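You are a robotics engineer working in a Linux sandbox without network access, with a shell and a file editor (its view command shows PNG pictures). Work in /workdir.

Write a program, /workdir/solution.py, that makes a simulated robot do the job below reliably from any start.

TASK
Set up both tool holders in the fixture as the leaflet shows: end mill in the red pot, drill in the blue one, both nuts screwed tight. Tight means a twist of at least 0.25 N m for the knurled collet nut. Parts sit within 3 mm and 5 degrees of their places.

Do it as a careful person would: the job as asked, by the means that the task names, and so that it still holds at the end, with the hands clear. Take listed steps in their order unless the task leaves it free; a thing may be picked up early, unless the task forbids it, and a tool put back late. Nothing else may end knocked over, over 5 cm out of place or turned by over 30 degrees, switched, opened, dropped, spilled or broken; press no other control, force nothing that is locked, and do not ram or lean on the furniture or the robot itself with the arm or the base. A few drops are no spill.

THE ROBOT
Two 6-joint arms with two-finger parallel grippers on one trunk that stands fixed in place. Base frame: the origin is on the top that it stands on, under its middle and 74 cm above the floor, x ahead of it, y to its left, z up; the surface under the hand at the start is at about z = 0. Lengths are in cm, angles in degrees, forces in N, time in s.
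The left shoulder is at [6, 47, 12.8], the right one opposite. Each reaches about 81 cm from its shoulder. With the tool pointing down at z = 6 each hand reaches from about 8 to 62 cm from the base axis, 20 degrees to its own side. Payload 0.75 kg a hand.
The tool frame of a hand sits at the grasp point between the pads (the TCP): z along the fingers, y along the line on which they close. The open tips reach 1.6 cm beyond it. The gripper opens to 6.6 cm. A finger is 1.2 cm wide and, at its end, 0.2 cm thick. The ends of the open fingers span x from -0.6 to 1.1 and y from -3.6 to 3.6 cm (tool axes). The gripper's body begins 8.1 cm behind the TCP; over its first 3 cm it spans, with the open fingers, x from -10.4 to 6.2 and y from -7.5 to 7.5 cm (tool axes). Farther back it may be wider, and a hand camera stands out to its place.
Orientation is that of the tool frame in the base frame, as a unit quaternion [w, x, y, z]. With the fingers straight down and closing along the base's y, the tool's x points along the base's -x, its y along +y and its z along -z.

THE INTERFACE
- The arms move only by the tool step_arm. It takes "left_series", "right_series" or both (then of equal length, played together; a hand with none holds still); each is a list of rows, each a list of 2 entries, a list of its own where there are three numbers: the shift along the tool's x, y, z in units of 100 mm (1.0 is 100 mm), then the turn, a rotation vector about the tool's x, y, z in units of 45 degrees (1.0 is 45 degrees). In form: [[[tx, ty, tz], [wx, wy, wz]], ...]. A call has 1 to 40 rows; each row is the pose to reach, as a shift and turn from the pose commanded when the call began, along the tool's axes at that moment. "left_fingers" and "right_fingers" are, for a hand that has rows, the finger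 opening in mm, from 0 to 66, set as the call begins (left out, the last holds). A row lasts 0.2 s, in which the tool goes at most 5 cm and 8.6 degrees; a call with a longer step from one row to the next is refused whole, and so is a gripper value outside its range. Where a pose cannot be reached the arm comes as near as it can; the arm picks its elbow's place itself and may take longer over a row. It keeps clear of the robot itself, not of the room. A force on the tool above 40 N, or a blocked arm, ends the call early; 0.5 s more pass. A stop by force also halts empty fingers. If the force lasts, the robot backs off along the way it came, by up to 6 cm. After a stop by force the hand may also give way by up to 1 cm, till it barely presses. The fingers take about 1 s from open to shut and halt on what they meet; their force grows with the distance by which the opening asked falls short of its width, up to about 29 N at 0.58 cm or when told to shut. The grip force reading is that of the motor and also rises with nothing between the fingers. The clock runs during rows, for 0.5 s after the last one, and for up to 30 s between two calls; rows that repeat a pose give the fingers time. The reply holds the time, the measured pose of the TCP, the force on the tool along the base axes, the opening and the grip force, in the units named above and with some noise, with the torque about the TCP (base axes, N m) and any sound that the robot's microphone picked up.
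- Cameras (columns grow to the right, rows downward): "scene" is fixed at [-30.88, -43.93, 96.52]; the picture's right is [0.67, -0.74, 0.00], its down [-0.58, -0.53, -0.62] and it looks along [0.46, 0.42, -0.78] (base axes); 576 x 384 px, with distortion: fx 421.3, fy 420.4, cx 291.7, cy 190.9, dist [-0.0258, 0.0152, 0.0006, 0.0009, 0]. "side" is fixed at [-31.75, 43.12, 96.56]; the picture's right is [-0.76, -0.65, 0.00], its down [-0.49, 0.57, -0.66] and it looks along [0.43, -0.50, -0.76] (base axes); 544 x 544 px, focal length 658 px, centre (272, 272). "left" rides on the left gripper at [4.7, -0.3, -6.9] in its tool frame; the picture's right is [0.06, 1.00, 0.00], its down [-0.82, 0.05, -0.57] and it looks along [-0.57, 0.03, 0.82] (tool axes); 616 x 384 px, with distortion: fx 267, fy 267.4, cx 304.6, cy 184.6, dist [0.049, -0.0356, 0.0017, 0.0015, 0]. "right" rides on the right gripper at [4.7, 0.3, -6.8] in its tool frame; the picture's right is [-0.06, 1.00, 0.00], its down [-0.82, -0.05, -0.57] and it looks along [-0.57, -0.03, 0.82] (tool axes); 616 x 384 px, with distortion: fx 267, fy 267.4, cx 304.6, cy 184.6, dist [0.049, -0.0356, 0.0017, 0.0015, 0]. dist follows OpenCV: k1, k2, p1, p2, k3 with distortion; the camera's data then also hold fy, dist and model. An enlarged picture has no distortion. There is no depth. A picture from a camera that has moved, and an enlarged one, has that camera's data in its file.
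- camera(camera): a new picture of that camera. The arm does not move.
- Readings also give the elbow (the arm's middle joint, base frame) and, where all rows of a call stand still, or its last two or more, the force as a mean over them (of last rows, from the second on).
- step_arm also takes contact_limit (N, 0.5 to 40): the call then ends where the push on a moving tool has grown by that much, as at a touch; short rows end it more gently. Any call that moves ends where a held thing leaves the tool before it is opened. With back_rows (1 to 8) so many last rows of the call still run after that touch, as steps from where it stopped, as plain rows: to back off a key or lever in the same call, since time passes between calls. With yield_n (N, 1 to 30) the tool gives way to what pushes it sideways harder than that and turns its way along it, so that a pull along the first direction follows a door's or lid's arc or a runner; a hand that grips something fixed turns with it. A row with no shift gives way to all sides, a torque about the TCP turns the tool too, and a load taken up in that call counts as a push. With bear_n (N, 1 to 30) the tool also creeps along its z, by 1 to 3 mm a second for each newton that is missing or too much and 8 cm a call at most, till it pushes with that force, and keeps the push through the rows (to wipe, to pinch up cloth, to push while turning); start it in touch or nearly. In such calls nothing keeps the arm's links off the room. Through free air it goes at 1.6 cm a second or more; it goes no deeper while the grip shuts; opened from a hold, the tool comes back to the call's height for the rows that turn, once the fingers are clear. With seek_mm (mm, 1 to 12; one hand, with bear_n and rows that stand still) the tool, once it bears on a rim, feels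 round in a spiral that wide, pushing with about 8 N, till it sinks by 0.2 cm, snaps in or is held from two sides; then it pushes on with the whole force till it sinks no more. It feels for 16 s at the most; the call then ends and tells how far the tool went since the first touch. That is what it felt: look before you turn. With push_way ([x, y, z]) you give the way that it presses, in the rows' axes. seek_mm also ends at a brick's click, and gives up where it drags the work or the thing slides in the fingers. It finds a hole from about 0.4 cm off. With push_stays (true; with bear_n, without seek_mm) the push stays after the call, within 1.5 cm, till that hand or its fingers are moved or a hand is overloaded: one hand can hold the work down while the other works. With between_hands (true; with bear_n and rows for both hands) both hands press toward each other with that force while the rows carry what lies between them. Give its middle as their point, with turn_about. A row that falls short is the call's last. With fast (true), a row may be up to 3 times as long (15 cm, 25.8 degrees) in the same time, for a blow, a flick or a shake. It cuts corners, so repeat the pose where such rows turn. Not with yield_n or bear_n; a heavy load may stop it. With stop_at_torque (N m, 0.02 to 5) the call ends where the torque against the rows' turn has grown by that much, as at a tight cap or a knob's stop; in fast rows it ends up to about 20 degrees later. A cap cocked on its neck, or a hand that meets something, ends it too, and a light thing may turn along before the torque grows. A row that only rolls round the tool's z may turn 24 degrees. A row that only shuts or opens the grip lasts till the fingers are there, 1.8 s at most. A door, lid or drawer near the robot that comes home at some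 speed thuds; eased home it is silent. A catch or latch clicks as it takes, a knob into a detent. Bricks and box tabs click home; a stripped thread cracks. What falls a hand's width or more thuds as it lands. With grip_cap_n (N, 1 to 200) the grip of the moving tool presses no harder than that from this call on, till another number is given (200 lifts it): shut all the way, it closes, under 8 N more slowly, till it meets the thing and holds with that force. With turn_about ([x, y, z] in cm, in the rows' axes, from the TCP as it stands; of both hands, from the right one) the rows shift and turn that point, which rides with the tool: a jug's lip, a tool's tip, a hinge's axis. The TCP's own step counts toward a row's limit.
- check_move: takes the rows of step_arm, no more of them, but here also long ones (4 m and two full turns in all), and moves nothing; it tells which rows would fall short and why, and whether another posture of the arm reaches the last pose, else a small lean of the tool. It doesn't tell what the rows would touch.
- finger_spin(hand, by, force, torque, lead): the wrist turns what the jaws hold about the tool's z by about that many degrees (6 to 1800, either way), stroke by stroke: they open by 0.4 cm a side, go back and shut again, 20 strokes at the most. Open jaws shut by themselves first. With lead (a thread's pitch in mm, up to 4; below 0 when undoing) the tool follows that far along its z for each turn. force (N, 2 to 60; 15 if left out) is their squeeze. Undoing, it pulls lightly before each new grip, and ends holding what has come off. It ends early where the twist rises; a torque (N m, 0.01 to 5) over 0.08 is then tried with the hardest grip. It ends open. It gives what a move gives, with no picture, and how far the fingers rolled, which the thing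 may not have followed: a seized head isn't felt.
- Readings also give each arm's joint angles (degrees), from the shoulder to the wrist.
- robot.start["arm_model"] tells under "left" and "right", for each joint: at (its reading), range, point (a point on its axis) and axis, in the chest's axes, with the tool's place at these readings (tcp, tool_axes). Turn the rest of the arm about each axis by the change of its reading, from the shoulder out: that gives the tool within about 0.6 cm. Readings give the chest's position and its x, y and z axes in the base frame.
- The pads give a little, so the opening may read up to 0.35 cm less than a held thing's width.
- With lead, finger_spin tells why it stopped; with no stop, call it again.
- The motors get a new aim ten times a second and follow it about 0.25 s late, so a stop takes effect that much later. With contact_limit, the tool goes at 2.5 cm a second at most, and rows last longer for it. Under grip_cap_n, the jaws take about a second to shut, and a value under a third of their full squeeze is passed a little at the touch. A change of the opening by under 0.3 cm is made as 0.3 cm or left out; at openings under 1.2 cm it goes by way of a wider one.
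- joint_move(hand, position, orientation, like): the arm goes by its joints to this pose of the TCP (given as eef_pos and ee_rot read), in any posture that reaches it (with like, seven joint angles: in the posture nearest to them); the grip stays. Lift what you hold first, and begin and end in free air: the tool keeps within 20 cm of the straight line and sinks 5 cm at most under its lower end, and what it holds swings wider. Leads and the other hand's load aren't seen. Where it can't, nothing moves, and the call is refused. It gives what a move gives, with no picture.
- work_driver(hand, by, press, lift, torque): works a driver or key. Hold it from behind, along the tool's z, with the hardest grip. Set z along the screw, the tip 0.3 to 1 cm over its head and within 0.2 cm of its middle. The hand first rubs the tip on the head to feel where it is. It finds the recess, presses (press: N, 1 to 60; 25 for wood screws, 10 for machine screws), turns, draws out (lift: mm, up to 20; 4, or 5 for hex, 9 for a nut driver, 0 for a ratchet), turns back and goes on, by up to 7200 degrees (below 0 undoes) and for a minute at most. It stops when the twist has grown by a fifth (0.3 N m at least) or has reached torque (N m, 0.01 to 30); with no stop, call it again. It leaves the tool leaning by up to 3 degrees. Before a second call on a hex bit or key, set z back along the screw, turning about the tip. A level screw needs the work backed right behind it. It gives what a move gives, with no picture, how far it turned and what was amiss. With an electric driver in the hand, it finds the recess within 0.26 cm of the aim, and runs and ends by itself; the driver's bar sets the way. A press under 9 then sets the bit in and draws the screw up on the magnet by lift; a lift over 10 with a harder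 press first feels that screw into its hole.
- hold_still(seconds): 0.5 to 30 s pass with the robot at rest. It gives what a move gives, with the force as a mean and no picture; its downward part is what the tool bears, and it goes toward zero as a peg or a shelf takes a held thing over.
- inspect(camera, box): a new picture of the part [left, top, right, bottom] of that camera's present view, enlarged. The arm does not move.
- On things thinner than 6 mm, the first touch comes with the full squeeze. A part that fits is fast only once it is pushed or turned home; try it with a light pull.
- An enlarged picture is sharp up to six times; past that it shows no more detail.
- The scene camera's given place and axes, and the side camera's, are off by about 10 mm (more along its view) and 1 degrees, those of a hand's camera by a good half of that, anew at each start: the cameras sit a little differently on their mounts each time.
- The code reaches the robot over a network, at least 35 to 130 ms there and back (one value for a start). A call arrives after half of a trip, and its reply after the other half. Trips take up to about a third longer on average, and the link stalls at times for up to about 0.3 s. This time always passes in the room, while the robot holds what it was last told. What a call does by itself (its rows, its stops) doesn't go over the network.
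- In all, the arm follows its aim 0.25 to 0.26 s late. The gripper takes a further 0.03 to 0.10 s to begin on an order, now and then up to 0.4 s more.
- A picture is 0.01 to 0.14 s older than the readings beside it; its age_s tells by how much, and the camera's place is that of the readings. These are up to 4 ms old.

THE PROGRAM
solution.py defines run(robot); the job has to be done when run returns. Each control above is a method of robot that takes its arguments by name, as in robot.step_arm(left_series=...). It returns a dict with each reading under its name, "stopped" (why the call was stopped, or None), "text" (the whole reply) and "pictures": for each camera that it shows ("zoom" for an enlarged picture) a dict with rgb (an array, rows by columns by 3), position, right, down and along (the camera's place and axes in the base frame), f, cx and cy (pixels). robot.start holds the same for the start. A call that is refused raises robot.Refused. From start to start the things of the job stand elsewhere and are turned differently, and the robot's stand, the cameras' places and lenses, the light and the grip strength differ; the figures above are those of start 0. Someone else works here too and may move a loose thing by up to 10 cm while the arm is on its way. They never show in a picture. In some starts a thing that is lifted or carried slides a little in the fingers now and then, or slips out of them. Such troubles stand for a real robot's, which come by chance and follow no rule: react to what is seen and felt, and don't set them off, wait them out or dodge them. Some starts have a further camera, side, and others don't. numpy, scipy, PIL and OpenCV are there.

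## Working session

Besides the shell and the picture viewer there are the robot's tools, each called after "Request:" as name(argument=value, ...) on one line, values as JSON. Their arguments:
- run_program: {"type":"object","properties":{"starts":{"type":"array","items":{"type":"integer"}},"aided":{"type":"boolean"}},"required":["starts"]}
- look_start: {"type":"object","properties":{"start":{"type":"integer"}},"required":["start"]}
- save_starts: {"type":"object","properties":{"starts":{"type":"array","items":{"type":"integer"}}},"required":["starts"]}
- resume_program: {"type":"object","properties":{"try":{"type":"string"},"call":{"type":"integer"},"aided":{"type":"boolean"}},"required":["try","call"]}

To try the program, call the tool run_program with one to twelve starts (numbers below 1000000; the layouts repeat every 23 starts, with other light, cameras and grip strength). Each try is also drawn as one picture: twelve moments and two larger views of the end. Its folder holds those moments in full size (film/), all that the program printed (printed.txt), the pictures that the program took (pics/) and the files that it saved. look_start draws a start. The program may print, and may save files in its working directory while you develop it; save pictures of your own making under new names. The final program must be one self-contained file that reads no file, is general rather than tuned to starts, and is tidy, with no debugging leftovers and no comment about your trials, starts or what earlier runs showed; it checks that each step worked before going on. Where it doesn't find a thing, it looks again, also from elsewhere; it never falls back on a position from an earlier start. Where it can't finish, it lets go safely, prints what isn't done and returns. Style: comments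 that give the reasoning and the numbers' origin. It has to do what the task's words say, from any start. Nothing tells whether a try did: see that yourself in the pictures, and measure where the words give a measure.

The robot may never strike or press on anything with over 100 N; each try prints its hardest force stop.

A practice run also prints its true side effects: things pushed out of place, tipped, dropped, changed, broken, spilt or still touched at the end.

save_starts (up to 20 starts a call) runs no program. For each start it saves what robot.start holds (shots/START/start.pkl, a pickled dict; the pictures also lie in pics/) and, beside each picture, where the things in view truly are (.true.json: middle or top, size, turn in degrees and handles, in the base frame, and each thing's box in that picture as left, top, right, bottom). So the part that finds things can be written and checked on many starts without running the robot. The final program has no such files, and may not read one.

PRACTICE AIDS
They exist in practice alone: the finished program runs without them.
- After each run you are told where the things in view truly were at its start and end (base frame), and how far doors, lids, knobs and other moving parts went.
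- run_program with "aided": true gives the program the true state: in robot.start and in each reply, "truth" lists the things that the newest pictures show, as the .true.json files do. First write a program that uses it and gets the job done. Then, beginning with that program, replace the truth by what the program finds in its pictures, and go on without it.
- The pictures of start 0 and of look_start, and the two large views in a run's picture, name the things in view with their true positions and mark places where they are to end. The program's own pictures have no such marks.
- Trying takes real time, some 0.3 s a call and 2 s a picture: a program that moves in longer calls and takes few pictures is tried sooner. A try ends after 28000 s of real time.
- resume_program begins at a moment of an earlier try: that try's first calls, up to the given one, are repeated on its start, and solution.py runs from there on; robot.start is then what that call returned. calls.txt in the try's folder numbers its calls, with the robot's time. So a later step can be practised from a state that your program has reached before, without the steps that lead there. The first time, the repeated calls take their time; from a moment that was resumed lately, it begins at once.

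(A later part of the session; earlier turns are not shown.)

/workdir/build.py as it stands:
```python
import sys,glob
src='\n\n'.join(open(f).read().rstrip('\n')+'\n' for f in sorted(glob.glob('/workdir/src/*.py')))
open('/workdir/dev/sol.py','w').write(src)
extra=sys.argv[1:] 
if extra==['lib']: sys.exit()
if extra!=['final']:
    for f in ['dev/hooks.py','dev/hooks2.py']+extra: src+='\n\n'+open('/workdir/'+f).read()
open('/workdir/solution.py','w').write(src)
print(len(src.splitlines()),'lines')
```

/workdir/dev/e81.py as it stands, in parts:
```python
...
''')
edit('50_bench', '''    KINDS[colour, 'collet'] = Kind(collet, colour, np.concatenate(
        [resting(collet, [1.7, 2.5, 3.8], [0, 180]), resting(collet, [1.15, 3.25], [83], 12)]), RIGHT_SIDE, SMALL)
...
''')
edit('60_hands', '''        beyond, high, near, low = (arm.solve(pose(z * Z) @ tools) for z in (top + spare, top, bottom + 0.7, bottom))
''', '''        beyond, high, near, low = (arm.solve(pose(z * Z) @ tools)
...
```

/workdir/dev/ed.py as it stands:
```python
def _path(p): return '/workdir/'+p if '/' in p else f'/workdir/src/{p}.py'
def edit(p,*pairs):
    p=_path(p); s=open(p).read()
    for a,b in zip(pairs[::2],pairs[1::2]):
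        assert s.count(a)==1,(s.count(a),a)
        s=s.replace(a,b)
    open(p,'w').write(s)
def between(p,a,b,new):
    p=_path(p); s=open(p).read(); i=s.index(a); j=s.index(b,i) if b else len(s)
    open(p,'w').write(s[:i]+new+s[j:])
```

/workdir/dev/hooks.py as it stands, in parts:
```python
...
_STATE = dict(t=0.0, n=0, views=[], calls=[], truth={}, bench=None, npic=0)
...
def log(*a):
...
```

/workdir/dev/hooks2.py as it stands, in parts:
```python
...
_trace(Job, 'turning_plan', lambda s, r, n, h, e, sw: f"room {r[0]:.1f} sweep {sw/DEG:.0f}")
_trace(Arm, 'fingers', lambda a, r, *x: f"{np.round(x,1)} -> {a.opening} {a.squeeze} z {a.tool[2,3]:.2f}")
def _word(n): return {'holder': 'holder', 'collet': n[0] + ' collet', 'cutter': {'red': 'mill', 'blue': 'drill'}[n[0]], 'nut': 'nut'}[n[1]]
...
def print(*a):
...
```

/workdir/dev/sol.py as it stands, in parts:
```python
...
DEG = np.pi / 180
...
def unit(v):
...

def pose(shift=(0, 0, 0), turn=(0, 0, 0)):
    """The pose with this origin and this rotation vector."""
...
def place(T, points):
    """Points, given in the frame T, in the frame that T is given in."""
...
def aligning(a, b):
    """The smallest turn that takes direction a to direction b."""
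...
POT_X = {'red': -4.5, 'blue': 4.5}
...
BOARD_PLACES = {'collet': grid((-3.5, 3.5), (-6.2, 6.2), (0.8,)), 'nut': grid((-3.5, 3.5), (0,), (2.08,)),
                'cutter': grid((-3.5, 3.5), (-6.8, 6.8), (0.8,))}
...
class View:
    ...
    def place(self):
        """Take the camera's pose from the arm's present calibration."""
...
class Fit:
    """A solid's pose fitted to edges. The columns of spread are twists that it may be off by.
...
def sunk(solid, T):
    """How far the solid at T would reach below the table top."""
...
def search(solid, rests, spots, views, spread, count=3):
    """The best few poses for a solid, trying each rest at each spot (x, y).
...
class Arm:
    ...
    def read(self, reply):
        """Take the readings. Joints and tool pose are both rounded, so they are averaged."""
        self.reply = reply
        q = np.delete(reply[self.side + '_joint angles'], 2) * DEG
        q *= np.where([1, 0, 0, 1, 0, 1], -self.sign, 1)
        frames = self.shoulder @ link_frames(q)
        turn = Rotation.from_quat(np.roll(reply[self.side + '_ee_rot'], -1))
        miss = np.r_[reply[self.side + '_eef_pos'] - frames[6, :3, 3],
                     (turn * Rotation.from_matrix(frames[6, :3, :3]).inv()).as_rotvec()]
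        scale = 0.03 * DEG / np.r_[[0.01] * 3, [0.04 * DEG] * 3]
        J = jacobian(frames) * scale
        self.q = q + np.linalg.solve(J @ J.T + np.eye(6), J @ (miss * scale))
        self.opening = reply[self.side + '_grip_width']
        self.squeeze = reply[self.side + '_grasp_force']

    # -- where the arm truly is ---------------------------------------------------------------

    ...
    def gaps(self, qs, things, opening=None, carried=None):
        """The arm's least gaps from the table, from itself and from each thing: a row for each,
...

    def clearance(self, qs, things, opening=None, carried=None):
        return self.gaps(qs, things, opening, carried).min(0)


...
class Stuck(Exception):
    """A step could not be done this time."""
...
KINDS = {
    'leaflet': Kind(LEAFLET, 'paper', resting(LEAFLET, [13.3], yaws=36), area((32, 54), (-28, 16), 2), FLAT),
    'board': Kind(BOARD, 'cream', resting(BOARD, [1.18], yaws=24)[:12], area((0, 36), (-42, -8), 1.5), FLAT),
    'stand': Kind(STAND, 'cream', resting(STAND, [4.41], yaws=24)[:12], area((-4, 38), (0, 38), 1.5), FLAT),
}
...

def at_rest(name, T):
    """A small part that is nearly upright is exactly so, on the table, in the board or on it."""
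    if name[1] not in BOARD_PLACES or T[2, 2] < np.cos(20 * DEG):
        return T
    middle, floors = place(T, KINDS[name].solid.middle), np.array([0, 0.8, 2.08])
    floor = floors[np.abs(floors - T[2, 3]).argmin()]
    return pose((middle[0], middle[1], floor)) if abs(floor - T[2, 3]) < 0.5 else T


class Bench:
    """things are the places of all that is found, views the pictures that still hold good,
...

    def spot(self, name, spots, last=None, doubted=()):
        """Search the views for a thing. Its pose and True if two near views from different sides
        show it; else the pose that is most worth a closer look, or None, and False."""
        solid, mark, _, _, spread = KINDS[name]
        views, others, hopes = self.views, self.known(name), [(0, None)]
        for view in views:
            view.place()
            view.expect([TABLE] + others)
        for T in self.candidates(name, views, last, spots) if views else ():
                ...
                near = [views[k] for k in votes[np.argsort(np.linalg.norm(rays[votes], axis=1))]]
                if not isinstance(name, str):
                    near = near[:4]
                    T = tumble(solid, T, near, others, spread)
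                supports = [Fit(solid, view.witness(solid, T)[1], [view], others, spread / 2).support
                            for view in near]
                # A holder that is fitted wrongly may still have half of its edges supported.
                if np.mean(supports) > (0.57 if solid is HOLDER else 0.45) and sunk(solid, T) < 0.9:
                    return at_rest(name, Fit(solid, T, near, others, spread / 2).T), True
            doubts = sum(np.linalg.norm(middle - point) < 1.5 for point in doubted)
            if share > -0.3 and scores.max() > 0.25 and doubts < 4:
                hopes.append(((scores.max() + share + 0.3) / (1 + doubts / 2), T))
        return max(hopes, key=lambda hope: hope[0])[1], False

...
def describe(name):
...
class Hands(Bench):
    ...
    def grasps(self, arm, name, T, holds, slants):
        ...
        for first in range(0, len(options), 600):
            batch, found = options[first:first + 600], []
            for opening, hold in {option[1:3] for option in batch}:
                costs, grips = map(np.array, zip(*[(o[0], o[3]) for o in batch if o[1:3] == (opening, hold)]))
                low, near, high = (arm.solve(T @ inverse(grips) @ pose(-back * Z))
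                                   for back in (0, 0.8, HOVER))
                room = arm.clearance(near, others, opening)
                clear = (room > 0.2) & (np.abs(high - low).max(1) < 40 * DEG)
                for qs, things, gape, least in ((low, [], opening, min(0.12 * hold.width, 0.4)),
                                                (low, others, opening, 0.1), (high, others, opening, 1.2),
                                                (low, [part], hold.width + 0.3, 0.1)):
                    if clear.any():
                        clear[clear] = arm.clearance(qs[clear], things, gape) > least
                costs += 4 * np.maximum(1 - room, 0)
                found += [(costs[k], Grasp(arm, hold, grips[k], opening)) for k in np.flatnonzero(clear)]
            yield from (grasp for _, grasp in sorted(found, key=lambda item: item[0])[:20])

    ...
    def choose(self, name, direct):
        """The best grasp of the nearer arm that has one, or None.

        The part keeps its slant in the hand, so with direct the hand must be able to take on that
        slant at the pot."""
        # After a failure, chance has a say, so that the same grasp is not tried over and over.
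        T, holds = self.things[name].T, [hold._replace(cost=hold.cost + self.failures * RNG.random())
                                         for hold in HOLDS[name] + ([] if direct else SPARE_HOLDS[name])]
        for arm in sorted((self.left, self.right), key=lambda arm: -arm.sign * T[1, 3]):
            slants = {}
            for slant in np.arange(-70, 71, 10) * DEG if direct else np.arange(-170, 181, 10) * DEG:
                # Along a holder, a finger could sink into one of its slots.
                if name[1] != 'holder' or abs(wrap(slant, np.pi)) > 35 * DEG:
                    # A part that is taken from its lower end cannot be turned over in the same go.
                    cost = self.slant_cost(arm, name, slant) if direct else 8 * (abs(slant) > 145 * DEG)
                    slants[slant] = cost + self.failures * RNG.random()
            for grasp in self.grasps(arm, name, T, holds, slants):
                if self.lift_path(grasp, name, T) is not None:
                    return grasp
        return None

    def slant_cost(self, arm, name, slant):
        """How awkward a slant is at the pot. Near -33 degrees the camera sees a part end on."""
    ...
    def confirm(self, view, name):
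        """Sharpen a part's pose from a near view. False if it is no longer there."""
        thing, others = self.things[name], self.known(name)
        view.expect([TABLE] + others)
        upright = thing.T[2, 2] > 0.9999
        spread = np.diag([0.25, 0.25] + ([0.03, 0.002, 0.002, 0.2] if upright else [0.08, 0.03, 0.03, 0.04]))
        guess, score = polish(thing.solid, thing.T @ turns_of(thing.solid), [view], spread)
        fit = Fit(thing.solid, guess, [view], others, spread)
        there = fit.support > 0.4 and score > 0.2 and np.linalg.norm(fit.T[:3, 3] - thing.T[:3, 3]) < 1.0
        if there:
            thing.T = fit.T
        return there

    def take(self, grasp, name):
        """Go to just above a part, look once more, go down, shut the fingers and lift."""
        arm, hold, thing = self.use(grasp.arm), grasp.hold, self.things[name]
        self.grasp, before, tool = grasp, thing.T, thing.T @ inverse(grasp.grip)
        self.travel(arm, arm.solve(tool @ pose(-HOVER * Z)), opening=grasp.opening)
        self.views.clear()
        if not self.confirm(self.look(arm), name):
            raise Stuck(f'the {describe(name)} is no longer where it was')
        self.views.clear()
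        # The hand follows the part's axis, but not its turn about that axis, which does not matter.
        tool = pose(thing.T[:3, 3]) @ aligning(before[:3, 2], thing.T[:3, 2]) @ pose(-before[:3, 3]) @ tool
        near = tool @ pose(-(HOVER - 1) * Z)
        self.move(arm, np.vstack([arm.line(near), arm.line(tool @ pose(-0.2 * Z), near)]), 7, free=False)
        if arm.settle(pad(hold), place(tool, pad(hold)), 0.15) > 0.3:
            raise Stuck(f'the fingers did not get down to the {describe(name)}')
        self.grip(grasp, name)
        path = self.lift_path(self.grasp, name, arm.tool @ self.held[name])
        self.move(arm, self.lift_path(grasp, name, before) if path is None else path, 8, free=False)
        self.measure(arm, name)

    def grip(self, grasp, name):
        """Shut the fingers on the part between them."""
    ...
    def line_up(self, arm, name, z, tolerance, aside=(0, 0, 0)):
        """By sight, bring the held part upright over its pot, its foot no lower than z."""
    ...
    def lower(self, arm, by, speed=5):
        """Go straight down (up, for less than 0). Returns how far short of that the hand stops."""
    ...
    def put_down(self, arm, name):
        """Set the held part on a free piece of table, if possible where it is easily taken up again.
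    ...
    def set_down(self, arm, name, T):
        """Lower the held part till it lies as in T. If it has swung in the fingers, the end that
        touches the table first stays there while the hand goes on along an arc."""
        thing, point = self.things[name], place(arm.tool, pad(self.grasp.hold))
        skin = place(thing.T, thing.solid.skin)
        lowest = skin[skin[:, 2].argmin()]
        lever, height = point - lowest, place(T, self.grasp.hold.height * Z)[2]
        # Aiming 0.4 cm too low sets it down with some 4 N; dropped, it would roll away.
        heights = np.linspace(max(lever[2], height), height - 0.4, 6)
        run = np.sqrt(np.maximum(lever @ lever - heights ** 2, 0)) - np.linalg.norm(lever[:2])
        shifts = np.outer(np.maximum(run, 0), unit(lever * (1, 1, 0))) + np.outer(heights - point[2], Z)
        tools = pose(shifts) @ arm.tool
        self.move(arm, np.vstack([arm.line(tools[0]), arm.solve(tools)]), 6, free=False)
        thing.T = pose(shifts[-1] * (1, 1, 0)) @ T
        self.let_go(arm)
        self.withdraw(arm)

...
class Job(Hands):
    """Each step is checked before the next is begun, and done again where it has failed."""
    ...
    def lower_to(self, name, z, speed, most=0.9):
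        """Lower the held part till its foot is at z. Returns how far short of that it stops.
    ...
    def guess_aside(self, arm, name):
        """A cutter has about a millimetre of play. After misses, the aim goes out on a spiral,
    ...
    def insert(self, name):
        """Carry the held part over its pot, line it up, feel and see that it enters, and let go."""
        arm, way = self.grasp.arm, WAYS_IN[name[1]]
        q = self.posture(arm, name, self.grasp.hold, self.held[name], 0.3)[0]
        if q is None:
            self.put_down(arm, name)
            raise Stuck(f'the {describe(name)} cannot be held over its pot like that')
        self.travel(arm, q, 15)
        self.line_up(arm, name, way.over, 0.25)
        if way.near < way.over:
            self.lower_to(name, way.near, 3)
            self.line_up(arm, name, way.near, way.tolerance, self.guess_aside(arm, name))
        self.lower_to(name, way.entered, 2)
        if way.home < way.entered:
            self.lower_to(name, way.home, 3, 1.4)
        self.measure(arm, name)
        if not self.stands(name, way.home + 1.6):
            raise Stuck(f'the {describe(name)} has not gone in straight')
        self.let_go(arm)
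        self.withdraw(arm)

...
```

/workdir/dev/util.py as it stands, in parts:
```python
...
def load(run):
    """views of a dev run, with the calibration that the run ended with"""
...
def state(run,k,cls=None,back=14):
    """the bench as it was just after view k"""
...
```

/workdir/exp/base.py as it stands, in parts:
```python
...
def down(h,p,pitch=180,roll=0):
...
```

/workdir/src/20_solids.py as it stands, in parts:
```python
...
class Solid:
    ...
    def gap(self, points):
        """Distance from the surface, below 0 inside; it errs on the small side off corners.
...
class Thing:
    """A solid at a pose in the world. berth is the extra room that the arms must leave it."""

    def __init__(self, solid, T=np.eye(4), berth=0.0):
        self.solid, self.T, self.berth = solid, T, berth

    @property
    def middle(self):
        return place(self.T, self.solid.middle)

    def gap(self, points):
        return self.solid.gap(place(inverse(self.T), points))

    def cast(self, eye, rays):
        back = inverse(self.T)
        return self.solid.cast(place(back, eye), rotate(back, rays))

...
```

```bash
cd /workdir/dev; cat > e90.py <<'E'
from ed import *
edit('50_bench', '''def at_rest(name, T):
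    """A small part that is nearly upright is exactly so, on the table, in the board or on it."""
    if name[1] not in BOARD_PLACES or T[2, 2] < np.cos(20 * DEG):
        return T
    middle, floors = place(T, KINDS[name].solid.middle), np.array([0, 0.8, 2.08])
    floor = floors[np.abs(floors - T[2, 3]).argmin()]
    return pose((middle[0], middle[1], floor)) if abs(floor - T[2, 3]) < 0.5 else T


''', '',
'''                    return at_rest(name, Fit(solid, T, near, others, spread / 2).T), True''',
'''                    return self.at_rest(name, Fit(solid, T, near, others, spread / 2).T), True''',
'''    def spot(self, name, spots, last=None, doubted=()):''',
'''    def at_rest(self, name, T):
        """A fit may be 0.4 cm off in height, but a small part rests on something. If it is nearly
        upright, it stands on the table, in the board or on it; a cutter on the table lies level."""
        if name[1] not in BOARD_PLACES:
            return T
        solid = KINDS[name].solid
        x, y, z = place(T, solid.middle)
        over_board = 'board' in self.things and self.things['board'].gap(np.array([x, y, 1])) < 0
        floor = min((0.8, 2.08) if over_board else (0,), key=lambda floor: abs(floor - T[2, 3]))
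        if T[2, 2] > np.cos(20 * DEG) and abs(floor - T[2, 3]) < (1.0 if over_board else 0.5):
            return pose((x, y, floor))
        if name[1] == 'cutter' and abs(T[2, 2]) < 0.12 and z < solid.high[1] + 0.5:
            return pose((x, y, solid.high[1])) @ aligning(Z, unit(T[:3, 2] * (1, 1, 0))) @ pose(-solid.middle)
        return pose(max(sunk(solid, T), 0) * Z) @ T

    def spot(self, name, spots, last=None, doubted=()):''')
edit('40_arm', '''    def clearance(self, qs, things, opening=None, carried=None):''',
'''    @property
    def altitude(self):
        """The height of the hand's lowest point over the table."""
        return self.gaps(self.q[None], [])[0, 0]

    def clearance(self, qs, things, opening=None, carried=None):''',
'''        self.squeeze = reply[self.side + '_grasp_force']
''', '''        self.squeeze = reply[self.side + '_grasp_force']
        self.borne = reply[self.side + '_ft_force'][2]
''')
edit('60_hands', '''                for qs, things, gape, least in ((low, [], opening, min(0.12 * hold.width, 0.4)),
''', '''                for qs, things, gape, least in ((low, [], opening, min(0.15 * (hold.width - 0.8), 0.4)),
''',
'''        if there:
            thing.T = fit.T
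        return there''', '''        if there:
            thing.T = fit.T if upright else self.at_rest(name, fit.T)
        return there''',
'''            raise Stuck(f'the fingers did not get down to the {describe(name)}')
        self.grip(grasp, name)
        path =''', '''            raise Stuck(f'the fingers did not get down to the {describe(name)}')
        # A cutter on the table is too thin to go by the calibration, so the fingertips touch down.
        if name[1] == 'cutter' and arm.altitude < 0.6:
            self.lower(arm, arm.altitude + 0.35, 2)
            thing.T = pose(min(arm.altitude, 0.3) * Z) @ thing.T
        self.grip(grasp, name)
        path =''',
'''        lever, height = point - lowest, place(T, self.grasp.hold.height * Z)[2]
''', '''        lever = point - lowest
        height = max(place(T, self.grasp.hold.height * Z)[2], point[2] - arm.altitude)
''',
'''            for slant in np.arange(-70, 71, 10) * DEG if direct else np.arange(-170, 181, 10) * DEG:
''', '''            # Slanted by over 30 degrees toward its own side, the camera would look past the pot.
            span = (-170, 181) if not direct else (-70, 71) if name[1] == 'holder' else (-70, 31)
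            for slant in np.arange(*span, 10) * DEG:
''')
edit('70_job', '''        if way.near < way.over:
            self.lower_to(name, way.near, 3)
            self.line_up(arm, name, way.near, way.tolerance, self.guess_aside(arm, name))
        self.lower_to(name, way.entered, 2)
''', '''        friction = np.inf
        if way.near < way.over:
            self.lower_to(name, way.near, 3)
            friction = arm.borne
            self.line_up(arm, name, way.near, way.tolerance, self.guess_aside(arm, name))
        self.lower_to(name, way.entered, 2)
        # A cutter on the rim gives way in the pads; but it bears 11 N or more beyond the friction.
        if name[1] == 'cutter' and arm.borne > friction + 7:
            raise Stuck(f'the {describe(name)} did not go in')
''')
E
python3 e90.py; cd ..; python3 build.py lib; grep -n "squeeze" src/*.py; sed -n 208,231p src/20_solids.py; sed -n 133,147p src/20_solids.py; cat dev/t68.py
```

```text
src/40_arm.py:132:        self.squeeze = reply[self.side + '_grasp_force']
        """Some 250 points all over the surface."""
        return np.vstack([some(self.creases[:, :3], 90), self.glimpses[0][:, 0]])


class Thing:
    """A solid at a pose in the world. berth is the extra room that the arms must leave it."""

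    def __init__(self, solid, T=np.eye(4), berth=0.0):
        self.solid, self.T, self.berth = solid, T, berth

    @property
    def middle(self):
        return place(self.T, self.solid.middle)

    def gap(self, points):
        return self.solid.gap(place(inverse(self.T), points))

    def cast(self, eye, rays):
        back = inverse(self.T)
        return self.solid.cast(place(back, eye), rotate(back, rays))

    def hides(self, eye, points):
        back = inverse(self.T)
        return self.solid.hides(place(back, eye), place(back, points))
        self.radius = np.linalg.norm(self.high - self.middle)

    def gap(self, points):
        """Distance from the surface, below 0 inside; it errs on the small side off corners.
        Beyond 7 cm (an arm's thickness and its margin), the distance from the bounding box will do."""
        gaps = np.linalg.norm(points - np.clip(points, self.low, self.high), axis=-1)
        near = gaps < 7
        P = points[near]
        x, y, radius, slope = self.cones
        mantle = np.hypot(P[:, :1] - x, P[:, 1:2] - y) - radius - slope * P[:, 2:]
        faces = (P @ self.normals + self.offsets).max(0)
        exact = np.maximum(faces, mantle / np.hypot(1, slope)).min(1)
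        gaps[near] = np.where(gaps[near] > 0, np.maximum(exact, gaps[near]), exact)
        return gaps

# Monte Carlo: which fallen parts can be got at?
from t60 import *
rng=np.random.default_rng(int(sys.argv[1])); part=sys.argv[2]; N=int(sys.argv[3]); res=[]
for run in sys.argv[4:]:
    b,R=load(run); txt=open(f'/workdir/runs/{run}/log.txt').read(); n=int(re.search(r'CHECKPOINT \w+_%s call (\d+)'%part,txt).group(1))
    h,R=state(run,max(i for i,r in enumerate(R['views']) if r['n']<=n),Job); name=('blue',part); solid=KINDS[name].solid; home=h.things[name].middle
    h.done=[k for k in h.things if k in HOLDS and list(SEATS).index(k[1])<list(SEATS).index(part)]; O=h.known(name); keep=dict(h.things)
    for i in range(N):
        while True:
            u=rng.random(); p=home*(1-u)+u*h.over_pot(name,0)[:3,3]+rng.normal(size=3)*5
            tilt=rng.choice({'collet':[82,82,82,180,0],'nut':[0,180,90],'cutter':[90],'holder':[90,76]}[part])*DEG
            T=spin(Z,rng.uniform(0,7))@spin(Y,tilt)@spin(Z,rng.uniform(0,3)); T[:3,3]=p-place(T,solid.middle); T[2,3]+=sunk(solid,T)
            fl=[f for f in (0,1.5,2.08) if min(t.gap(place(pose(f*Z)@T,solid.skin)).min() for t in O)>-0.01]
            if not fl: continue
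            T=pose(fl[0]*Z)@T; m=place(T,solid.middle)
            if fl[0] and min(h.things[k].gap(np.array([[m[0],m[1],1.0]]))[0] for k in ('fixture','board'))>0: continue
            break
        h.things=dict(keep); h.things[name]=Thing(solid,T); moved=0
        while True:
            if h.choose(name,True): r='direct'; break
            apart={o:np.linalg.norm(t.middle-m) for o,t in h.things.items() if o in HOLDS and o not in h.done}
            o=next((o for o in sorted(apart,key=apart.get) if apart[o]<11 and h.choose(o,False)),None)
            if o is None: r='STUCK'; break
            if o==name: r='indirect'; break
            del h.things[o]; moved+=1
        res.append(r+'*'*bool(moved))
        if r=='STUCK': print(run,'stuck',place(inverse(h.things['fixture'].T),m),'world',m,round(tilt/DEG),'axis',rotate(inverse(h.things['fixture'].T),T[:3,2]),flush=True)
print(part,{r:res.count(r) for r in sorted(set(res))})
```

```bash
cd /workdir/dev; cat > e91.py <<'E'
from ed import *
edit('50_bench', '''        over_board = 'board' in self.things and self.things['board'].gap(np.array([x, y, 1])) < 0
''', '''        over_board = 'board' in self.things and self.things['board'].gap(np.array([[x, y, 1]]))[0] < 0
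''')
edit('40_arm', '''        self.squeeze = reply[self.side + '_grasp_force']
''', '')
E
python3 e91.py; sed -i "s/{a.squeeze}/{a.reply[a.side+'_grasp_force']}/g" hooks2.py; grep -c squeeze hooks2.py; cd ..; python3 build.py lib; cd dev; cat > t76.py <<'E'
from util import *
import re
for run in ['034_start64','034_start60','034_start47','033_start36','033_start39','031_start23']:
    b,R=load(run); txt=open(f'/workdir/runs/{run}/log.txt').read(); n=int(re.search(r'CHECKPOINT \w+_cutter call (\d+)',txt).group(1))
    h,R=state(run,max(i for i,r in enumerate(R['views']) if r['n']<=n),Job)
    for c in POT_X:
        for arm in (h.right,h.left):
            print(run,c[0],arm.side[0],' '.join(f"{s}:{h.slant_cost(arm,(c,'cutter'),s*DEG):.1f}" for s in (-90,-80,-70,-60,-50,0,10,20,30,60,70)))
E
python3 t76.py; (time python3 t68.py 1 cutter 12 034_start64 034_start60 034_start47 033_start36) 2>&1 | tail -12
```

```text
0
034_start64 r r -90:5.1 -80:4.6 -70:4.0 -60:4.0 -50:4.7 0:0.9 10:1.3 20:1.7 30:2.2 60:3.9 70:4.3
034_start64 r l -90:5.1 -80:4.6 -70:4.0 -60:4.0 -50:4.6 0:0.8 10:1.3 20:1.7 30:2.2 60:3.9 70:4.3
034_start64 b r -90:4.9 -80:4.3 -70:3.7 -60:3.6 -50:4.3 0:0.5 10:1.0 20:1.5 30:2.0 60:3.7 70:4.1
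034_start64 b l -90:5.0 -80:4.4 -70:3.9 -60:3.8 -50:4.5 0:inf 10:inf 20:1.6 30:1.9 60:3.6 70:4.0
034_start60 r r -90:4.9 -80:4.4 -70:3.8 -60:3.8 -50:4.5 0:0.7 10:1.1 20:1.5 30:2.0 60:3.7 70:4.1
034_start60 r l -90:4.9 -80:4.4 -70:3.8 -60:3.8 -50:4.5 0:0.6 10:1.1 20:1.5 30:2.0 60:3.7 70:4.1
034_start60 b r -90:4.9 -80:4.2 -70:3.7 -60:3.6 -50:4.2 0:0.6 10:1.0 20:1.5 30:2.0 60:3.7 70:4.0
034_start60 b l -90:5.0 -80:4.3 -70:3.9 -60:3.8 -50:4.5 0:inf 10:inf 20:1.6 30:1.9 60:3.6 70:4.0
034_start47 r r -90:4.9 -80:4.4 -70:3.8 -60:3.8 -50:4.4 0:0.7 10:1.1 20:1.5 30:2.0 60:3.7 70:4.1
034_start47 r l -90:4.9 -80:4.4 -70:3.8 -60:3.8 -50:4.4 0:0.6 10:1.1 20:1.5 30:2.0 60:3.7 70:4.1
034_start47 b r -90:4.9 -80:4.3 -70:3.7 -60:3.7 -50:4.3 0:0.6 10:1.1 20:1.5 30:2.0 60:3.7 70:4.1
034_start47 b l -90:4.9 -80:4.4 -70:3.9 -60:3.9 -50:4.5 0:inf 10:inf 20:1.6 30:2.0 60:3.7 70:4.1
033_start36 r r -90:4.9 -80:4.3 -70:3.7 -60:3.7 -50:4.4 0:0.6 10:1.0 20:1.4 30:1.9 60:3.6 70:4.0
033_start36 r l -90:4.8 -80:4.3 -70:3.7 -60:3.7 -50:4.3 0:0.5 10:1.0 20:1.4 30:1.9 60:3.6 70:4.0
033_start36 b r -90:4.9 -80:4.3 -70:3.7 -60:3.7 -50:4.3 0:0.6 10:1.0 20:1.5 30:2.0 60:3.7 70:4.1
033_start36 b l -90:5.0 -80:4.4 -70:3.9 -60:3.8 -50:4.5 0:inf 10:inf 20:1.6 30:1.9 60:3.7 70:4.0
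033_start39 r r -90:4.9 -80:4.3 -70:3.8 -60:3.7 -50:4.4 0:0.7 10:1.0 20:1.5 30:2.0 60:3.7 70:4.0
033_start39 r l -90:4.9 -80:4.3 -70:3.8 -60:3.8 -50:4.4 0:0.6 10:1.0 20:1.5 30:1.9 60:3.7 70:4.0
033_start39 b r -90:5.0 -80:4.3 -70:3.8 -60:3.7 -50:4.3 0:0.6 10:1.1 20:1.6 30:2.1 60:3.8 70:4.1
033_start39 b l -90:5.1 -80:4.5 -70:4.0 -60:3.9 -50:4.6 0:inf 10:inf 20:1.7 30:2.0 60:3.7 70:4.1
031_start23 r r -90:4.8 -80:4.3 -70:3.8 -60:3.7 -50:4.3 0:0.5 10:1.0 20:1.5 30:2.0 60:3.7 70:4.1
031_start23 r l -90:4.9 -80:4.4 -70:3.9 -60:3.8 -50:4.5 0:inf 10:inf 20:1.7 30:1.9 60:3.6 70:4.0
031_start23 b r -90:5.0 -80:4.4 -70:3.7 -60:3.6 -50:4.3 0:0.6 10:1.1 20:1.5 30:2.0 60:3.7 70:4.0
031_start23 b l -90:5.0 -80:4.5 -70:4.0 -60:3.9 -50:4.5 0:inf 10:inf 20:1.9 30:1.9 60:3.6 70:4.1
034_start64 stuck [0.12 0.24 1.9 ] world [13.37 -4.15  1.9 ] 90 axis [0.6 0.8 0. ]
034_start47 stuck [5.96 3.69 1.9 ] world [16.99 -9.87  1.9 ] 90 axis [-0.98  0.19  0.  ]
034_start47 stuck [10.62  3.2   0.4 ] world [ 16.53 -14.53   0.4 ] 90 axis [ 0.05 -1.    0.  ]
033_start36 stuck [20.9  16.92  0.4 ] world [ 30.06 -24.91   0.4 ] 90 axis [-1.    0.08  0.  ]
033_start36 stuck [14.15 -3.91  0.4 ] world [  9.25 -18.1    0.4 ] 90 axis [ 0.97 -0.23  0.  ]
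033_start36 stuck [ 4.29 -9.37  0.4 ] world [ 3.81 -8.23  0.4 ] 90 axis [0.92 0.39 0.  ]
cutter {'STUCK': 3, 'STUCK*': 3, 'direct': 9, 'indirect': 33}

real	2m41.354s
user	3m55.962s
sys	0m1.112s
```

```bash
cd /workdir; cat > dev/x_put.py <<'E'
_STATE.update(limit=2200, roll_truth=False, put=set())
_insert = Job.insert
def _put_insert(s, n):
    if n[1] == 'cutter' and n not in _STATE['put'] or n[1] in ('collet', 'nut') and n[1] not in _STATE['put']:
        _STATE['put'] |= {n, n[1]}; s.put_down(s.grasp.arm, n); raise Stuck('EXPERIMENT put down')
    return _insert(s, n)
Job.insert = _put_insert
def _no_tighten(s, n): s.tight.append(n)
Job.tighten = _no_tighten
E
python3 build.py dev/x_put.py; awk 'length>110' src/*.py
```

```text
2522 lines
```

Request:
run_program(starts=[64,52,53,56,58,62], aided=true)

```text
start 64: the program ran to its end; ended at 710 s after 339 calls; force stops 0; side effects: none; picture: runs/035_start64/film.png
truly, at the start (base frame, cm): tightening fixture middle [13.0, -4.0, 5.0], turned -90.0 degrees; tool holder middle [18.5, 20.7, 2.5], turned -95.0 degrees; red collet middle [12.5, -33.0, 1.7], turned -90.0 degrees; end mill middle [22.6, -20.8, 4.9], turned -94.0 degrees; tool holder middle [29.4, 5.6, 2.3], turned 36.0 degrees; blue collet middle [9.1, -26.9, 2.5], turned -94.0 degrees; twist drill middle [22.1, -27.8, 4.9], turned -94.0 degrees; knurled collet nut middle [16.2, -20.4, 3.3], turned -94.0 degrees; knurled collet nut middle [15.7, -27.3, 3.3], turned -94.0 degrees; tool set leaflet middle [44.5, -13.8, 13.3], turned -91.0 degrees; collet board middle [15.6, -23.8, 1.2], turned -94.0 degrees
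truly, at the end (base frame, cm): tightening fixture middle [13.0, -4.0, 5.0], turned -90.0 degrees; tool holder middle [13.0, -8.5, 8.4], turned -90.0 degrees; red collet middle [13.0, 0.5, 14.3], turned 92.0 degrees; end mill middle [13.0, 0.5, 15.5], turned 15.0 degrees; tool holder middle [13.0, 0.5, 8.4], turned -91.0 degrees; blue collet middle [13.0, -8.6, 14.3], turned -117.0 degrees; twist drill middle [13.0, -8.6, 15.5], turned -75.0 degrees; knurled collet nut middle [13.0, 0.5, 15.7], turned -50.0 degrees; knurled collet nut middle [13.0, -8.5, 15.7], turned -138.0 degrees; tool set leaflet middle [44.5, -13.8, 13.3], turned -91.0 degrees; collet board middle [15.6, -23.8, 1.2], turned -94.0 degrees
Both tool holders are set up.

start 52: the program ran to its end; ended at 756 s after 360 calls; force stops 0; side effects: none; picture: runs/035_start52/film.png
truly, at the start (base frame, cm): tightening fixture middle [15.5, -6.8, 5.0], turned -90.0 degrees; tool holder middle [10.1, 13.9, 3.1], turned -69.0 degrees; red collet middle [12.8, -22.6, 2.5], turned -86.0 degrees; end mill middle [25.7, -21.7, 4.9], turned -86.0 degrees; tool holder middle [29.2, 13.2, 2.3], turned 1.0 degrees; blue collet middle [13.2, -29.5, 2.5], turned -86.0 degrees; twist drill middle [26.2, -28.7, 4.9], turned -86.0 degrees; knurled collet nut middle [19.4, -22.1, 3.3], turned -86.0 degrees; knurled collet nut middle [19.8, -29.1, 3.3], turned -86.0 degrees; collet board middle [19.2, -25.6, 1.2], turned -86.0 degrees; tool set leaflet middle [42.7, -8.5, 13.3], turned -88.0 degrees
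truly, at the end (base frame, cm): tightening fixture middle [15.5, -6.8, 5.0], turned -90.0 degrees; tool holder middle [15.5, -2.3, 8.4], turned 90.0 degrees; red collet middle [15.5, -2.3, 14.3], turned -29.0 degrees; end mill middle [15.5, -2.3, 15.5], turned 30.0 degrees; tool holder middle [15.5, -11.3, 8.4], turned -91.0 degrees; blue collet middle [15.5, -11.3, 14.3], turned -84.0 degrees; twist drill middle [15.5, -11.3, 15.5], turned -48.0 degrees; knurled collet nut middle [15.5, -2.3, 15.7], turned -18.0 degrees; knurled collet nut middle [15.5, -11.3, 15.7], turned -92.0 degrees; collet board middle [19.2, -25.6, 1.2], turned -86.0 degrees; tool set leaflet middle [42.7, -8.5, 13.3], turned -88.0 degrees
Both tool holders are set up.

start 53: the program ran to its end; ended at 711 s after 351 calls; force stops 0; side effects: none; picture: runs/035_start53/film.png
truly, at the start (base frame, cm): tightening fixture middle [13.0, -4.0, 5.0], turned -90.0 degrees; tool holder middle [-3.6, 24.7, 2.1], turned -121.0 degrees; red collet middle [9.3, -20.3, 2.5], turned -89.0 degrees; end mill middle [22.3, -20.0, 4.9], turned -89.0 degrees; tool holder middle [25.3, 12.3, 6.5], turned -65.0 degrees; blue collet middle [12.2, -33.0, 1.7], turned -157.0 degrees; twist drill middle [22.5, -27.0, 4.9], turned -89.0 degrees; knurled collet nut middle [15.9, -20.1, 3.3], turned -89.0 degrees; knurled collet nut middle [16.1, -27.1, 3.3], turned -89.0 degrees; collet board middle [15.6, -23.6, 1.2], turned -89.0 degrees
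truly, at the end (base frame, cm): tightening fixture middle [13.0, -4.0, 5.0], turned -90.0 degrees; tool holder middle [13.0, 0.5, 8.4], turned -90.0 degrees; red collet middle [13.0, 0.5, 14.3], turned -138.0 degrees; end mill middle [13.0, 0.5, 15.5], turned 0.0 degrees; tool holder middle [13.0, -8.5, 8.4], turned -90.0 degrees; blue collet middle [13.0, -8.5, 14.3], turned -91.0 degrees; twist drill middle [13.0, -8.5, 15.5], turned -64.0 degrees; knurled collet nut middle [13.0, 0.5, 15.7], turned -38.0 degrees; knurled collet nut middle [13.0, -8.5, 15.7], turned -42.0 degrees; collet board middle [15.6, -23.6, 1.2], turned -89.0 degrees
Both tool holders are set up.

start 56: the program ran to its end; ended at 783 s after 392 calls; force stops 1, the hardest at 45 N; side effects: none; picture: runs/035_start56/film.png
truly, at the start (base frame, cm): tightening fixture middle [18.3, -3.6, 5.0], turned 14.0 degrees; tool holder middle [16.6, 11.3, 3.1], turned -144.0 degrees; red collet middle [11.2, -18.1, 2.5], turned -111.0 degrees; end mill middle [23.3, -22.8, 4.9], turned -111.0 degrees; tool holder middle [24.9, 9.9, 2.5], turned 139.0 degrees; blue collet middle [8.7, -24.6, 2.5], turned -111.0 degrees; twist drill middle [20.8, -29.3, 4.9], turned -111.0 degrees; knurled collet nut middle [17.4, -20.5, 3.3], turned -111.0 degrees; knurled collet nut middle [14.8, -27.0, 3.3], turned -111.0 degrees; taper stand middle [17.0, 15.5, 4.3], turned -90.0 degrees; collet board middle [15.7, -23.6, 1.2], turned -111.0 degrees
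truly, at the end (base frame, cm): tightening fixture middle [18.3, -3.6, 5.0], turned 14.0 degrees; tool holder middle [13.9, -4.8, 8.4], turned -166.0 degrees; red collet middle [14.0, -4.7, 14.3], turned -99.0 degrees; end mill middle [14.0, -4.7, 15.5], turned 167.0 degrees; tool holder middle [22.7, -2.4, 8.4], turned -165.0 degrees; blue collet middle [22.7, -2.5, 14.3], turned -136.0 degrees; twist drill middle [22.7, -2.5, 15.5], turned -49.0 degrees; knurled collet nut middle [13.9, -4.8, 15.7], turned -100.0 degrees; knurled collet nut middle [22.7, -2.4, 15.7], turned -74.0 degrees; collet board middle [15.7, -23.6, 1.2], turned -111.0 degrees
Both tool holders are set up.

start 58: the program ran to its end; ended at 796 s after 374 calls; force stops 0; side effects: none; picture: runs/035_start58/film.png
truly, at the start (base frame, cm): tightening fixture middle [13.0, -4.0, 5.0], turned -90.0 degrees; tool holder middle [8.6, 12.8, 3.4], turned 161.0 degrees; red collet middle [10.5, -22.1, 2.5], turned -108.0 degrees; end mill middle [22.9, -26.2, 4.9], turned -108.0 degrees; tool holder middle [18.6, 8.4, 2.1], turned 159.0 degrees; blue collet middle [8.3, -28.8, 2.5], turned -108.0 degrees; twist drill middle [20.7, -32.9, 4.9], turned -108.0 degrees; knurled collet nut middle [16.8, -24.2, 3.3], turned -108.0 degrees; knurled collet nut middle [14.6, -30.9, 3.3], turned -108.0 degrees; tool set leaflet middle [40.1, -16.2, 13.3], turned -88.0 degrees; collet board middle [15.3, -27.4, 1.2], turned -108.0 degrees
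truly, at the end (base frame, cm): tightening fixture middle [13.0, -4.0, 5.0], turned -90.0 degrees; tool holder middle [13.0, 0.5, 8.4], turned -89.0 degrees; red collet middle [13.0, -8.5, 14.3], turned -141.0 degrees; end mill middle [13.0, -8.5, 15.5], turned 2.0 degrees; tool holder middle [13.0, -8.5, 8.4], turned 90.0 degrees; blue collet middle [13.0, 0.5, 14.3], turned -86.0 degrees; twist drill middle [13.0, 0.5, 15.5], turned -70.0 degrees; knurled collet nut middle [13.0, -8.4, 15.7], turned -123.0 degrees; knurled collet nut middle [13.0, 0.5, 15.7], turned -48.0 degrees; tool set leaflet middle [40.1, -16.2, 13.3], turned -88.0 degrees; collet board middle [15.3, -27.4, 1.2], turned -108.0 degrees
Both tool holders are set up.

start 62: the program ran to its end; ended at 1045 s after 497 calls; force stops 1, the hardest at 42 N; side effects: none; picture: runs/035_start62/film.png
truly, at the start (base frame, cm): tightening fixture middle [13.0, -4.0, 5.0], turned -90.0 degrees; tool holder middle [7.7, 26.8, 2.1], turned -169.0 degrees; red collet middle [6.8, -21.4, 2.5], turned -90.0 degrees; end mill middle [19.8, -21.3, 4.9], turned -90.0 degrees; tool holder middle [18.2, 5.8, 2.9], turned -143.0 degrees; blue collet middle [6.8, -28.4, 2.5], turned -90.0 degrees; twist drill middle [19.8, -28.3, 4.9], turned -90.0 degrees; knurled collet nut middle [13.4, -21.3, 3.3], turned -90.0 degrees; knurled collet nut middle [13.4, -28.3, 3.3], turned -90.0 degrees; collet board middle [13.0, -24.8, 1.2], turned -90.0 degrees; tool set leaflet middle [41.5, -12.7, 13.3], turned -99.0 degrees
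truly, at the end (base frame, cm): tightening fixture middle [13.0, -4.0, 5.0], turned -90.0 degrees; tool holder middle [13.0, 0.4, 8.4], turned -89.0 degrees; red collet middle [13.0, 0.5, 14.3], turned -91.0 degrees; end mill middle [13.0, 0.5, 15.5], turned -86.0 degrees; tool holder middle [13.0, -8.5, 8.4], turned -90.0 degrees; blue collet middle [13.0, -8.5, 14.3], turned -110.0 degrees; twist drill middle [13.0, -8.5, 15.5], turned -178.0 degrees; knurled collet nut middle [13.0, 0.4, 15.7], turned -27.0 degrees; knurled collet nut middle [13.0, -8.5, 15.7], turned -11.0 degrees; tool set leaflet middle [41.5, -12.7, 13.3], turned -99.0 degrees; collet board middle [13.0, -24.8, 1.2], turned -90.0 degrees
Both tool holders are set up.
```

```bash
cd /workdir; for r in 64 52 53 56 58 62; do echo == $r; grep -E "PRINT|!!|choose.*(cutter)|put_down" runs/035_start$r/log.txt | sed -E 's/ c +[0-9]+\]/]/; s/  +/ /g; s/\[ /[/g; s/\(.red., .(\w+).\)/R\1/; s/\(.blue., .(\w+).\)/B\1/' | cut -c1-140; done; cd dev; python3 t75.py | grep ^035 | cut -c1-330
```

```text
== 64
[149 356.9] put_down Bcollet [-1.07 -19.21 0. ] tilt 0.1
[149 356.9] PRINT EXPERIMENT put down
[201 451.6] choose Bcutter True right (3.5, 0.8, 0.8) open 2.8 foot [0.35 0. 4.3 ] slant 0.0 side 0.0
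[208 463.8] PRINT there is no room to put the drill down
[224 490.3] choose Rcutter True right (3.5, 1.2, 0.8) open 3.2 foot [0.35 0. 4.3 ] slant 0.0 side 0.0
[237 517.4] put_down Rcutter [-1.42 -29.22 0.6 ] tilt 90.0
[237 517.4] PRINT EXPERIMENT put down
[241 524.1] choose Rcutter True right (3.5, 1.2, 0.1) open 3.2 foot [-2.94 0. 2.7 ] slant -70.0 side 0.0
[278 599.8] put_down Bnut [-1.74 -18.54 0. ] tilt 0.0
[278 599.8] PRINT EXPERIMENT put down
[339 710.0] PRINT Both tool holders are set up.
== 52
[136 351.8] put_down Bcollet [3.42 -25.99 0. ] tilt 0.3
[136 351.8] PRINT EXPERIMENT put down
[145 369.1] PRINT the fingers missed the collet for the blue pot
[198 460.2] choose Bcutter True right (3.5, 0.8, 0.8) open 2.8 foot [0.35 0. 4.3 ] slant 0.0 side 0.0
[204 471.0] PRINT there is no room to put the drill down
[229 508.6] choose Rcutter True right (3.5, 1.2, 0.8) open 3.2 foot [0.35 0. 4.3 ] slant 0.0 side 0.0
[242 535.4] put_down Rcutter [28.39 -39.69 0.6 ] tilt 90.0
[242 535.4] PRINT EXPERIMENT put down
[246 542.9] choose Rcutter True right (3.5, 1.2, 0.1) open 3.2 foot [-2.94 0. 2.7 ] slant -70.0 side 0.0
[282 614.2] put_down Bnut [25.2 -40.03 0. ] tilt 0.0
[282 614.2] PRINT EXPERIMENT put down
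[323 687.8] !! step_arm stopped in row 6 (right hand): the held thing left the tool; the commanded pose is now the measured one []
[323 687.8] PRINT the right arm was stopped (stopped in row 6 (right hand): the held thing left the tool; the commanded pose is now the meas
[326 691.1] PRINT the nut for the red pot slipped out of the fingers
[360 755.9] PRINT Both tool holders are set up.
== 53
[143 364.2] put_down Bcollet [25.52 -38.39 0. ] tilt 0.2
[143 364.2] PRINT EXPERIMENT put down
[194 448.4] choose Bcutter True right (3.5, 0.8, 0.8) open 2.8 foot [0.35 0. 4.3 ] slant 0.0 side 0.0
[200 458.8] PRINT there is no room to put the drill down
[218 487.5] choose Rcutter True right (3.5, 1.2, 0.8) open 3.2 foot [0.35 0. 4.3 ] slant 0.0 side 0.0
[231 512.5] put_down Rcutter [29.88 -36.73 0.6 ] tilt 90.0
[231 512.5] PRINT EXPERIMENT put down
[235 519.3] choose Rcutter True right (3.5, 1.2, 0.1) open 3.2 foot [-2.94 0. 2.7 ] slant -70.0 side 0.0
[246 549.0] PRINT the fixture is not to be seen where it was
[282 605.4] put_down Bnut [31.13 -36.41 0. ] tilt 0.0
[282 605.4] PRINT EXPERIMENT put down
[351 711.0] PRINT Both tool holders are set up.
== 56
[32 123.7] !! step_arm stopped in row 11 (left hand): the force on the tool passed its limit at 45 N (the readings are from after the stop);
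[32 123.7] PRINT the left arm was stopped (stopped in row 11 (left hand): the force on the tool passed its limit at 45 N (the readings are f
[36 130.9] !! step_arm stopped in row 9 (left hand): the held thing left the tool; the commanded pose is now the measured one []
[36 130.9] PRINT the left arm was stopped (stopped in row 9 (left hand): the held thing left the tool; the commanded pose is now the measure
[39 133.9] PRINT the holder for the red pot slipped out of the fingers
[112 287.4] put_down Bholder [40.35 39.67 2.3 ] tilt 90.0
[179 414.2] put_down Rcollet [-2.55 -20.61 0. ] tilt 0.0
[179 414.2] PRINT EXPERIMENT put down
[228 497.5] choose Rcutter True right (3.5, 1.2, 0.8) open 3.2 foot [0.35 0. 4.3 ] slant 0.0 side 0.0
[241 524.2] put_down Rcutter [38.52 -38.31 0.6 ] tilt 90.0
[241 524.2] PRINT EXPERIMENT put down
[245 530.5] choose Rcutter True right (3.5, 1.2, 0.1) open 3.2 foot [-2.94 0. 2.7 ] slant -70.0 side 0.0
[267 568.5] choose Bcutter True right (3.5, 0.8, 0.8) open 2.8 foot [0.35 0. 4.3 ] slant 0.0 side 0.0
[279 592.1] put_down Bcutter [26.68 -42.42 0.4 ] tilt 90.0
[279 592.1] PRINT EXPERIMENT put down
[283 599.0] choose Bcutter True right (3.5, 0.8, 0.1) open 2.0 foot [-2.94 0. 2.7 ] slant -70.0 side 0.0
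[292 620.3] PRINT the fixture is not to be seen where it was
[323 673.2] put_down Rnut [-1.15 -17.71 0. ] tilt 0.0
[323 673.2] PRINT EXPERIMENT put down
[392 783.3] PRINT Both tool holders are set up.
== 58
[90 279.5] PRINT the holder for the blue pot is no longer where it was
[106 327.1] put_down Bholder [43.5 20.11 2.3 ] tilt 90.0
[175 455.0] put_down Rcollet [-0.17 -22.28 0.01] tilt 0.4
[175 455.0] PRINT EXPERIMENT put down
[224 533.4] choose Rcutter True right (3.5, 1.2, 0.8) open 3.2 foot [0.35 0. 4.3 ] slant 0.0 side 0.0
[237 559.1] put_down Rcutter [-3.6 -26.7 0.6] tilt 90.0
[237 559.1] PRINT EXPERIMENT put down
[241 566.0] choose Rcutter True right (3.5, 1.2, 0.1) open 3.2 foot [-2.94 0. 2.7 ] slant -70.0 side 0.0
[265 613.1] choose Bcutter True right (3.5, 0.8, 0.8) open 2.8 foot [0.35 0. 4.3 ] slant 0.0 side 0.0
[272 624.8] PRINT there is no room to put the drill down
[282 642.5] PRINT the drill did not go in
[312 690.2] put_down Rnut [-1.01 -18.81 0. ] tilt 0.1
[312 690.2] PRINT EXPERIMENT put down
[374 796.4] PRINT Both tool holders are set up.
== 62
[41 146.7] put_down Bholder [40.16 27.67 2.23] tilt 90.0
[98 270.3] put_down Rholder [30.12 15.64 2.3 ] tilt 90.0
[151 378.7] put_down Bcollet [-2.59 -26.33 0. ] tilt 0.1
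[151 378.7] PRINT EXPERIMENT put down
[196 452.7] choose Bcutter True right (3.5, 0.8, 0.8) open 2.8 foot [0.35 0. 4.3 ] slant 0.0 side 0.0
[208 476.6] !! step_arm stopped in row 1 (right hand): the force on the tool passed its limit at 42 N (the readings are from after the stop)
[209 478.6] put_down Bcutter [-3.41 -32.91 0.4 ] tilt 90.0
[209 478.6] PRINT EXPERIMENT put down
[213 486.3] choose Bcutter True None
[213 486.3] choose Bcutter False right (3.5, 0.8, 0.1) open 2.8 foot [3.8 0. 2.11] slant 80.0 side 0.0
[226 517.5] put_down Bcutter [26.26 -0.97 0.4 ] tilt 90.0
[232 528.5] choose Bcutter True None
[232 528.5] choose Bcutter False right (3.5, 0.8, 0.1) open 2.8 foot [-3.15 0. 1.5 ] slant -90.0 side 0.0
[245 557.4] put_down Bcutter [29.15 -0.55 0.4 ] tilt 90.0
[251 568.7] choose Bcutter True None
[251 568.7] choose Bcutter False right (3.5, 0.8, 0.1) open 2.8 foot [-3.15 0. 1.5 ] slant -90.0 side 0.0
[265 596.0] put_down Bcutter [27.72 1.6 0.4 ] tilt 90.0
[269 603.1] choose Bcutter True None
[269 603.1] choose Bcutter False left (3.5, 0.8, 0.1) open 2.8 foot [3.85 0. 1.5 ] slant 90.0 side 0.0
[283 636.9] put_down Bcutter [31.4 17.32 0.4 ] tilt 90.0
[287 643.1] choose Bcutter True None
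[287 643.1] choose Bcutter False left (3.5, 0.8, 0.1) open 2.8 foot [3.85 0. 1.5 ] slant 90.0 side 0.0
[301 668.5] put_down Bcutter [31.72 21.88 0.4 ] tilt 90.0
[307 678.5] choose Bcutter True left (3.5, 0.8, 0.1) open 2.8 foot [-2.94 0. 2.7 ] slant -70.0 side 0.0
[317 705.7] PRINT the fixture is not to be seen where it was
[344 744.1] choose Rcutter True right (3.5, 1.2, 0.8) open 3.2 foot [0.35 0. 4.3 ] slant 0.0 side 0.0
[356 767.9] put_down Rcutter [-3.62 -28.5 0.6 ] tilt 90.0
[356 767.9] PRINT EXPERIMENT put down
[360 775.9] choose Rcutter True right (3.5, 1.2, 0.1) open 3.2 foot [-2.94 0. 2.7 ] slant -70.0 side 0.0
[362 785.2] PRINT the end mill is no longer where it was
[366 793.7] choose Rcutter True None
[366 793.7] choose Rcutter False right (3.5, 1.2, 0.1) open 3.2 foot [3.64 0. 0.3 ] slant 110.0 side 0.0
[371 808.2] !! step_arm stopped in row 4 (right hand): the held thing left the tool; the commanded pose is now the measured one []
[371 808.2] PRINT the right arm was stopped (stopped in row 4 (right hand): the held thing left the tool; the commanded pose is now the meas
[374 811.3] PRINT the end mill slipped out of the fingers
[380 822.3] choose Rcutter True None
[380 822.3] choose Rcutter False right (3.5, 1.2, 0.1) open 3.2 foot [3.8 0. 0.89] slant 100.0 side 0.0
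[394 859.6] put_down Rcutter [26.23 -9.61 0.6 ] tilt 90.0
[398 867.5] choose Rcutter True right (3.5, 1.2, 0.1) open 3.2 foot [-2.68 0. 3.25] slant -60.0 side 0.0
[408 891.9] PRINT the fixture is not to be seen where it was
[440 947.2] put_down Bnut [-3.84 -19.69 0. ] tilt 0.0
[440 947.2] PRINT EXPERIMENT put down
[497 1045.0] PRINT Both tool holders are set up.
035_start52 b <e drill down> -0.4/4 -0.2/5 0.0/5 OK
035_start52 r <down> 0.3/19 -0.0/3 0.1/2 -0.0/1 OK
035_start53 b <e drill down> -0.1/3 0.0/4 0.1/4 OK
035_start53 r <down> 0.4/12 <where it was> -0.1/3 0.0/3 -0.2/3 OK
035_start56 r <down> 0.2/12 0.1/3 0.1/4 -0.1/3 OK
035_start56 b <down> 0.2/14 <where it was> 0.1/3 -0.0/3 0.1/4 OK
035_start58 r <down> 0.3/17 -0.0/3 0.1/2 0.0/4 OK
035_start58 b <e drill down> 0.1/5 0.9/10 <id not go in> 0.2/5 0.2/5 -0.1/3 OK
035_start62 b <down> 0.4/31 0.3/16 0.3/13 0.4/13 0.4/15 0.3/15 <where it was> 0.1/3 0.0/4 0.1/4 OK
035_start62 r <down> <where it was> <easured one)> < the fingers> 0.4/21 0.3/6 <where it was> -0.2/3 0.1/2 0.0/3 OK
035_start64 b <e drill down> -0.0/5 0.0/4 -0.1/4 OK
035_start64 r <down> 0.3/17 0.2/2 0.0/2 0.0/2 OK
```

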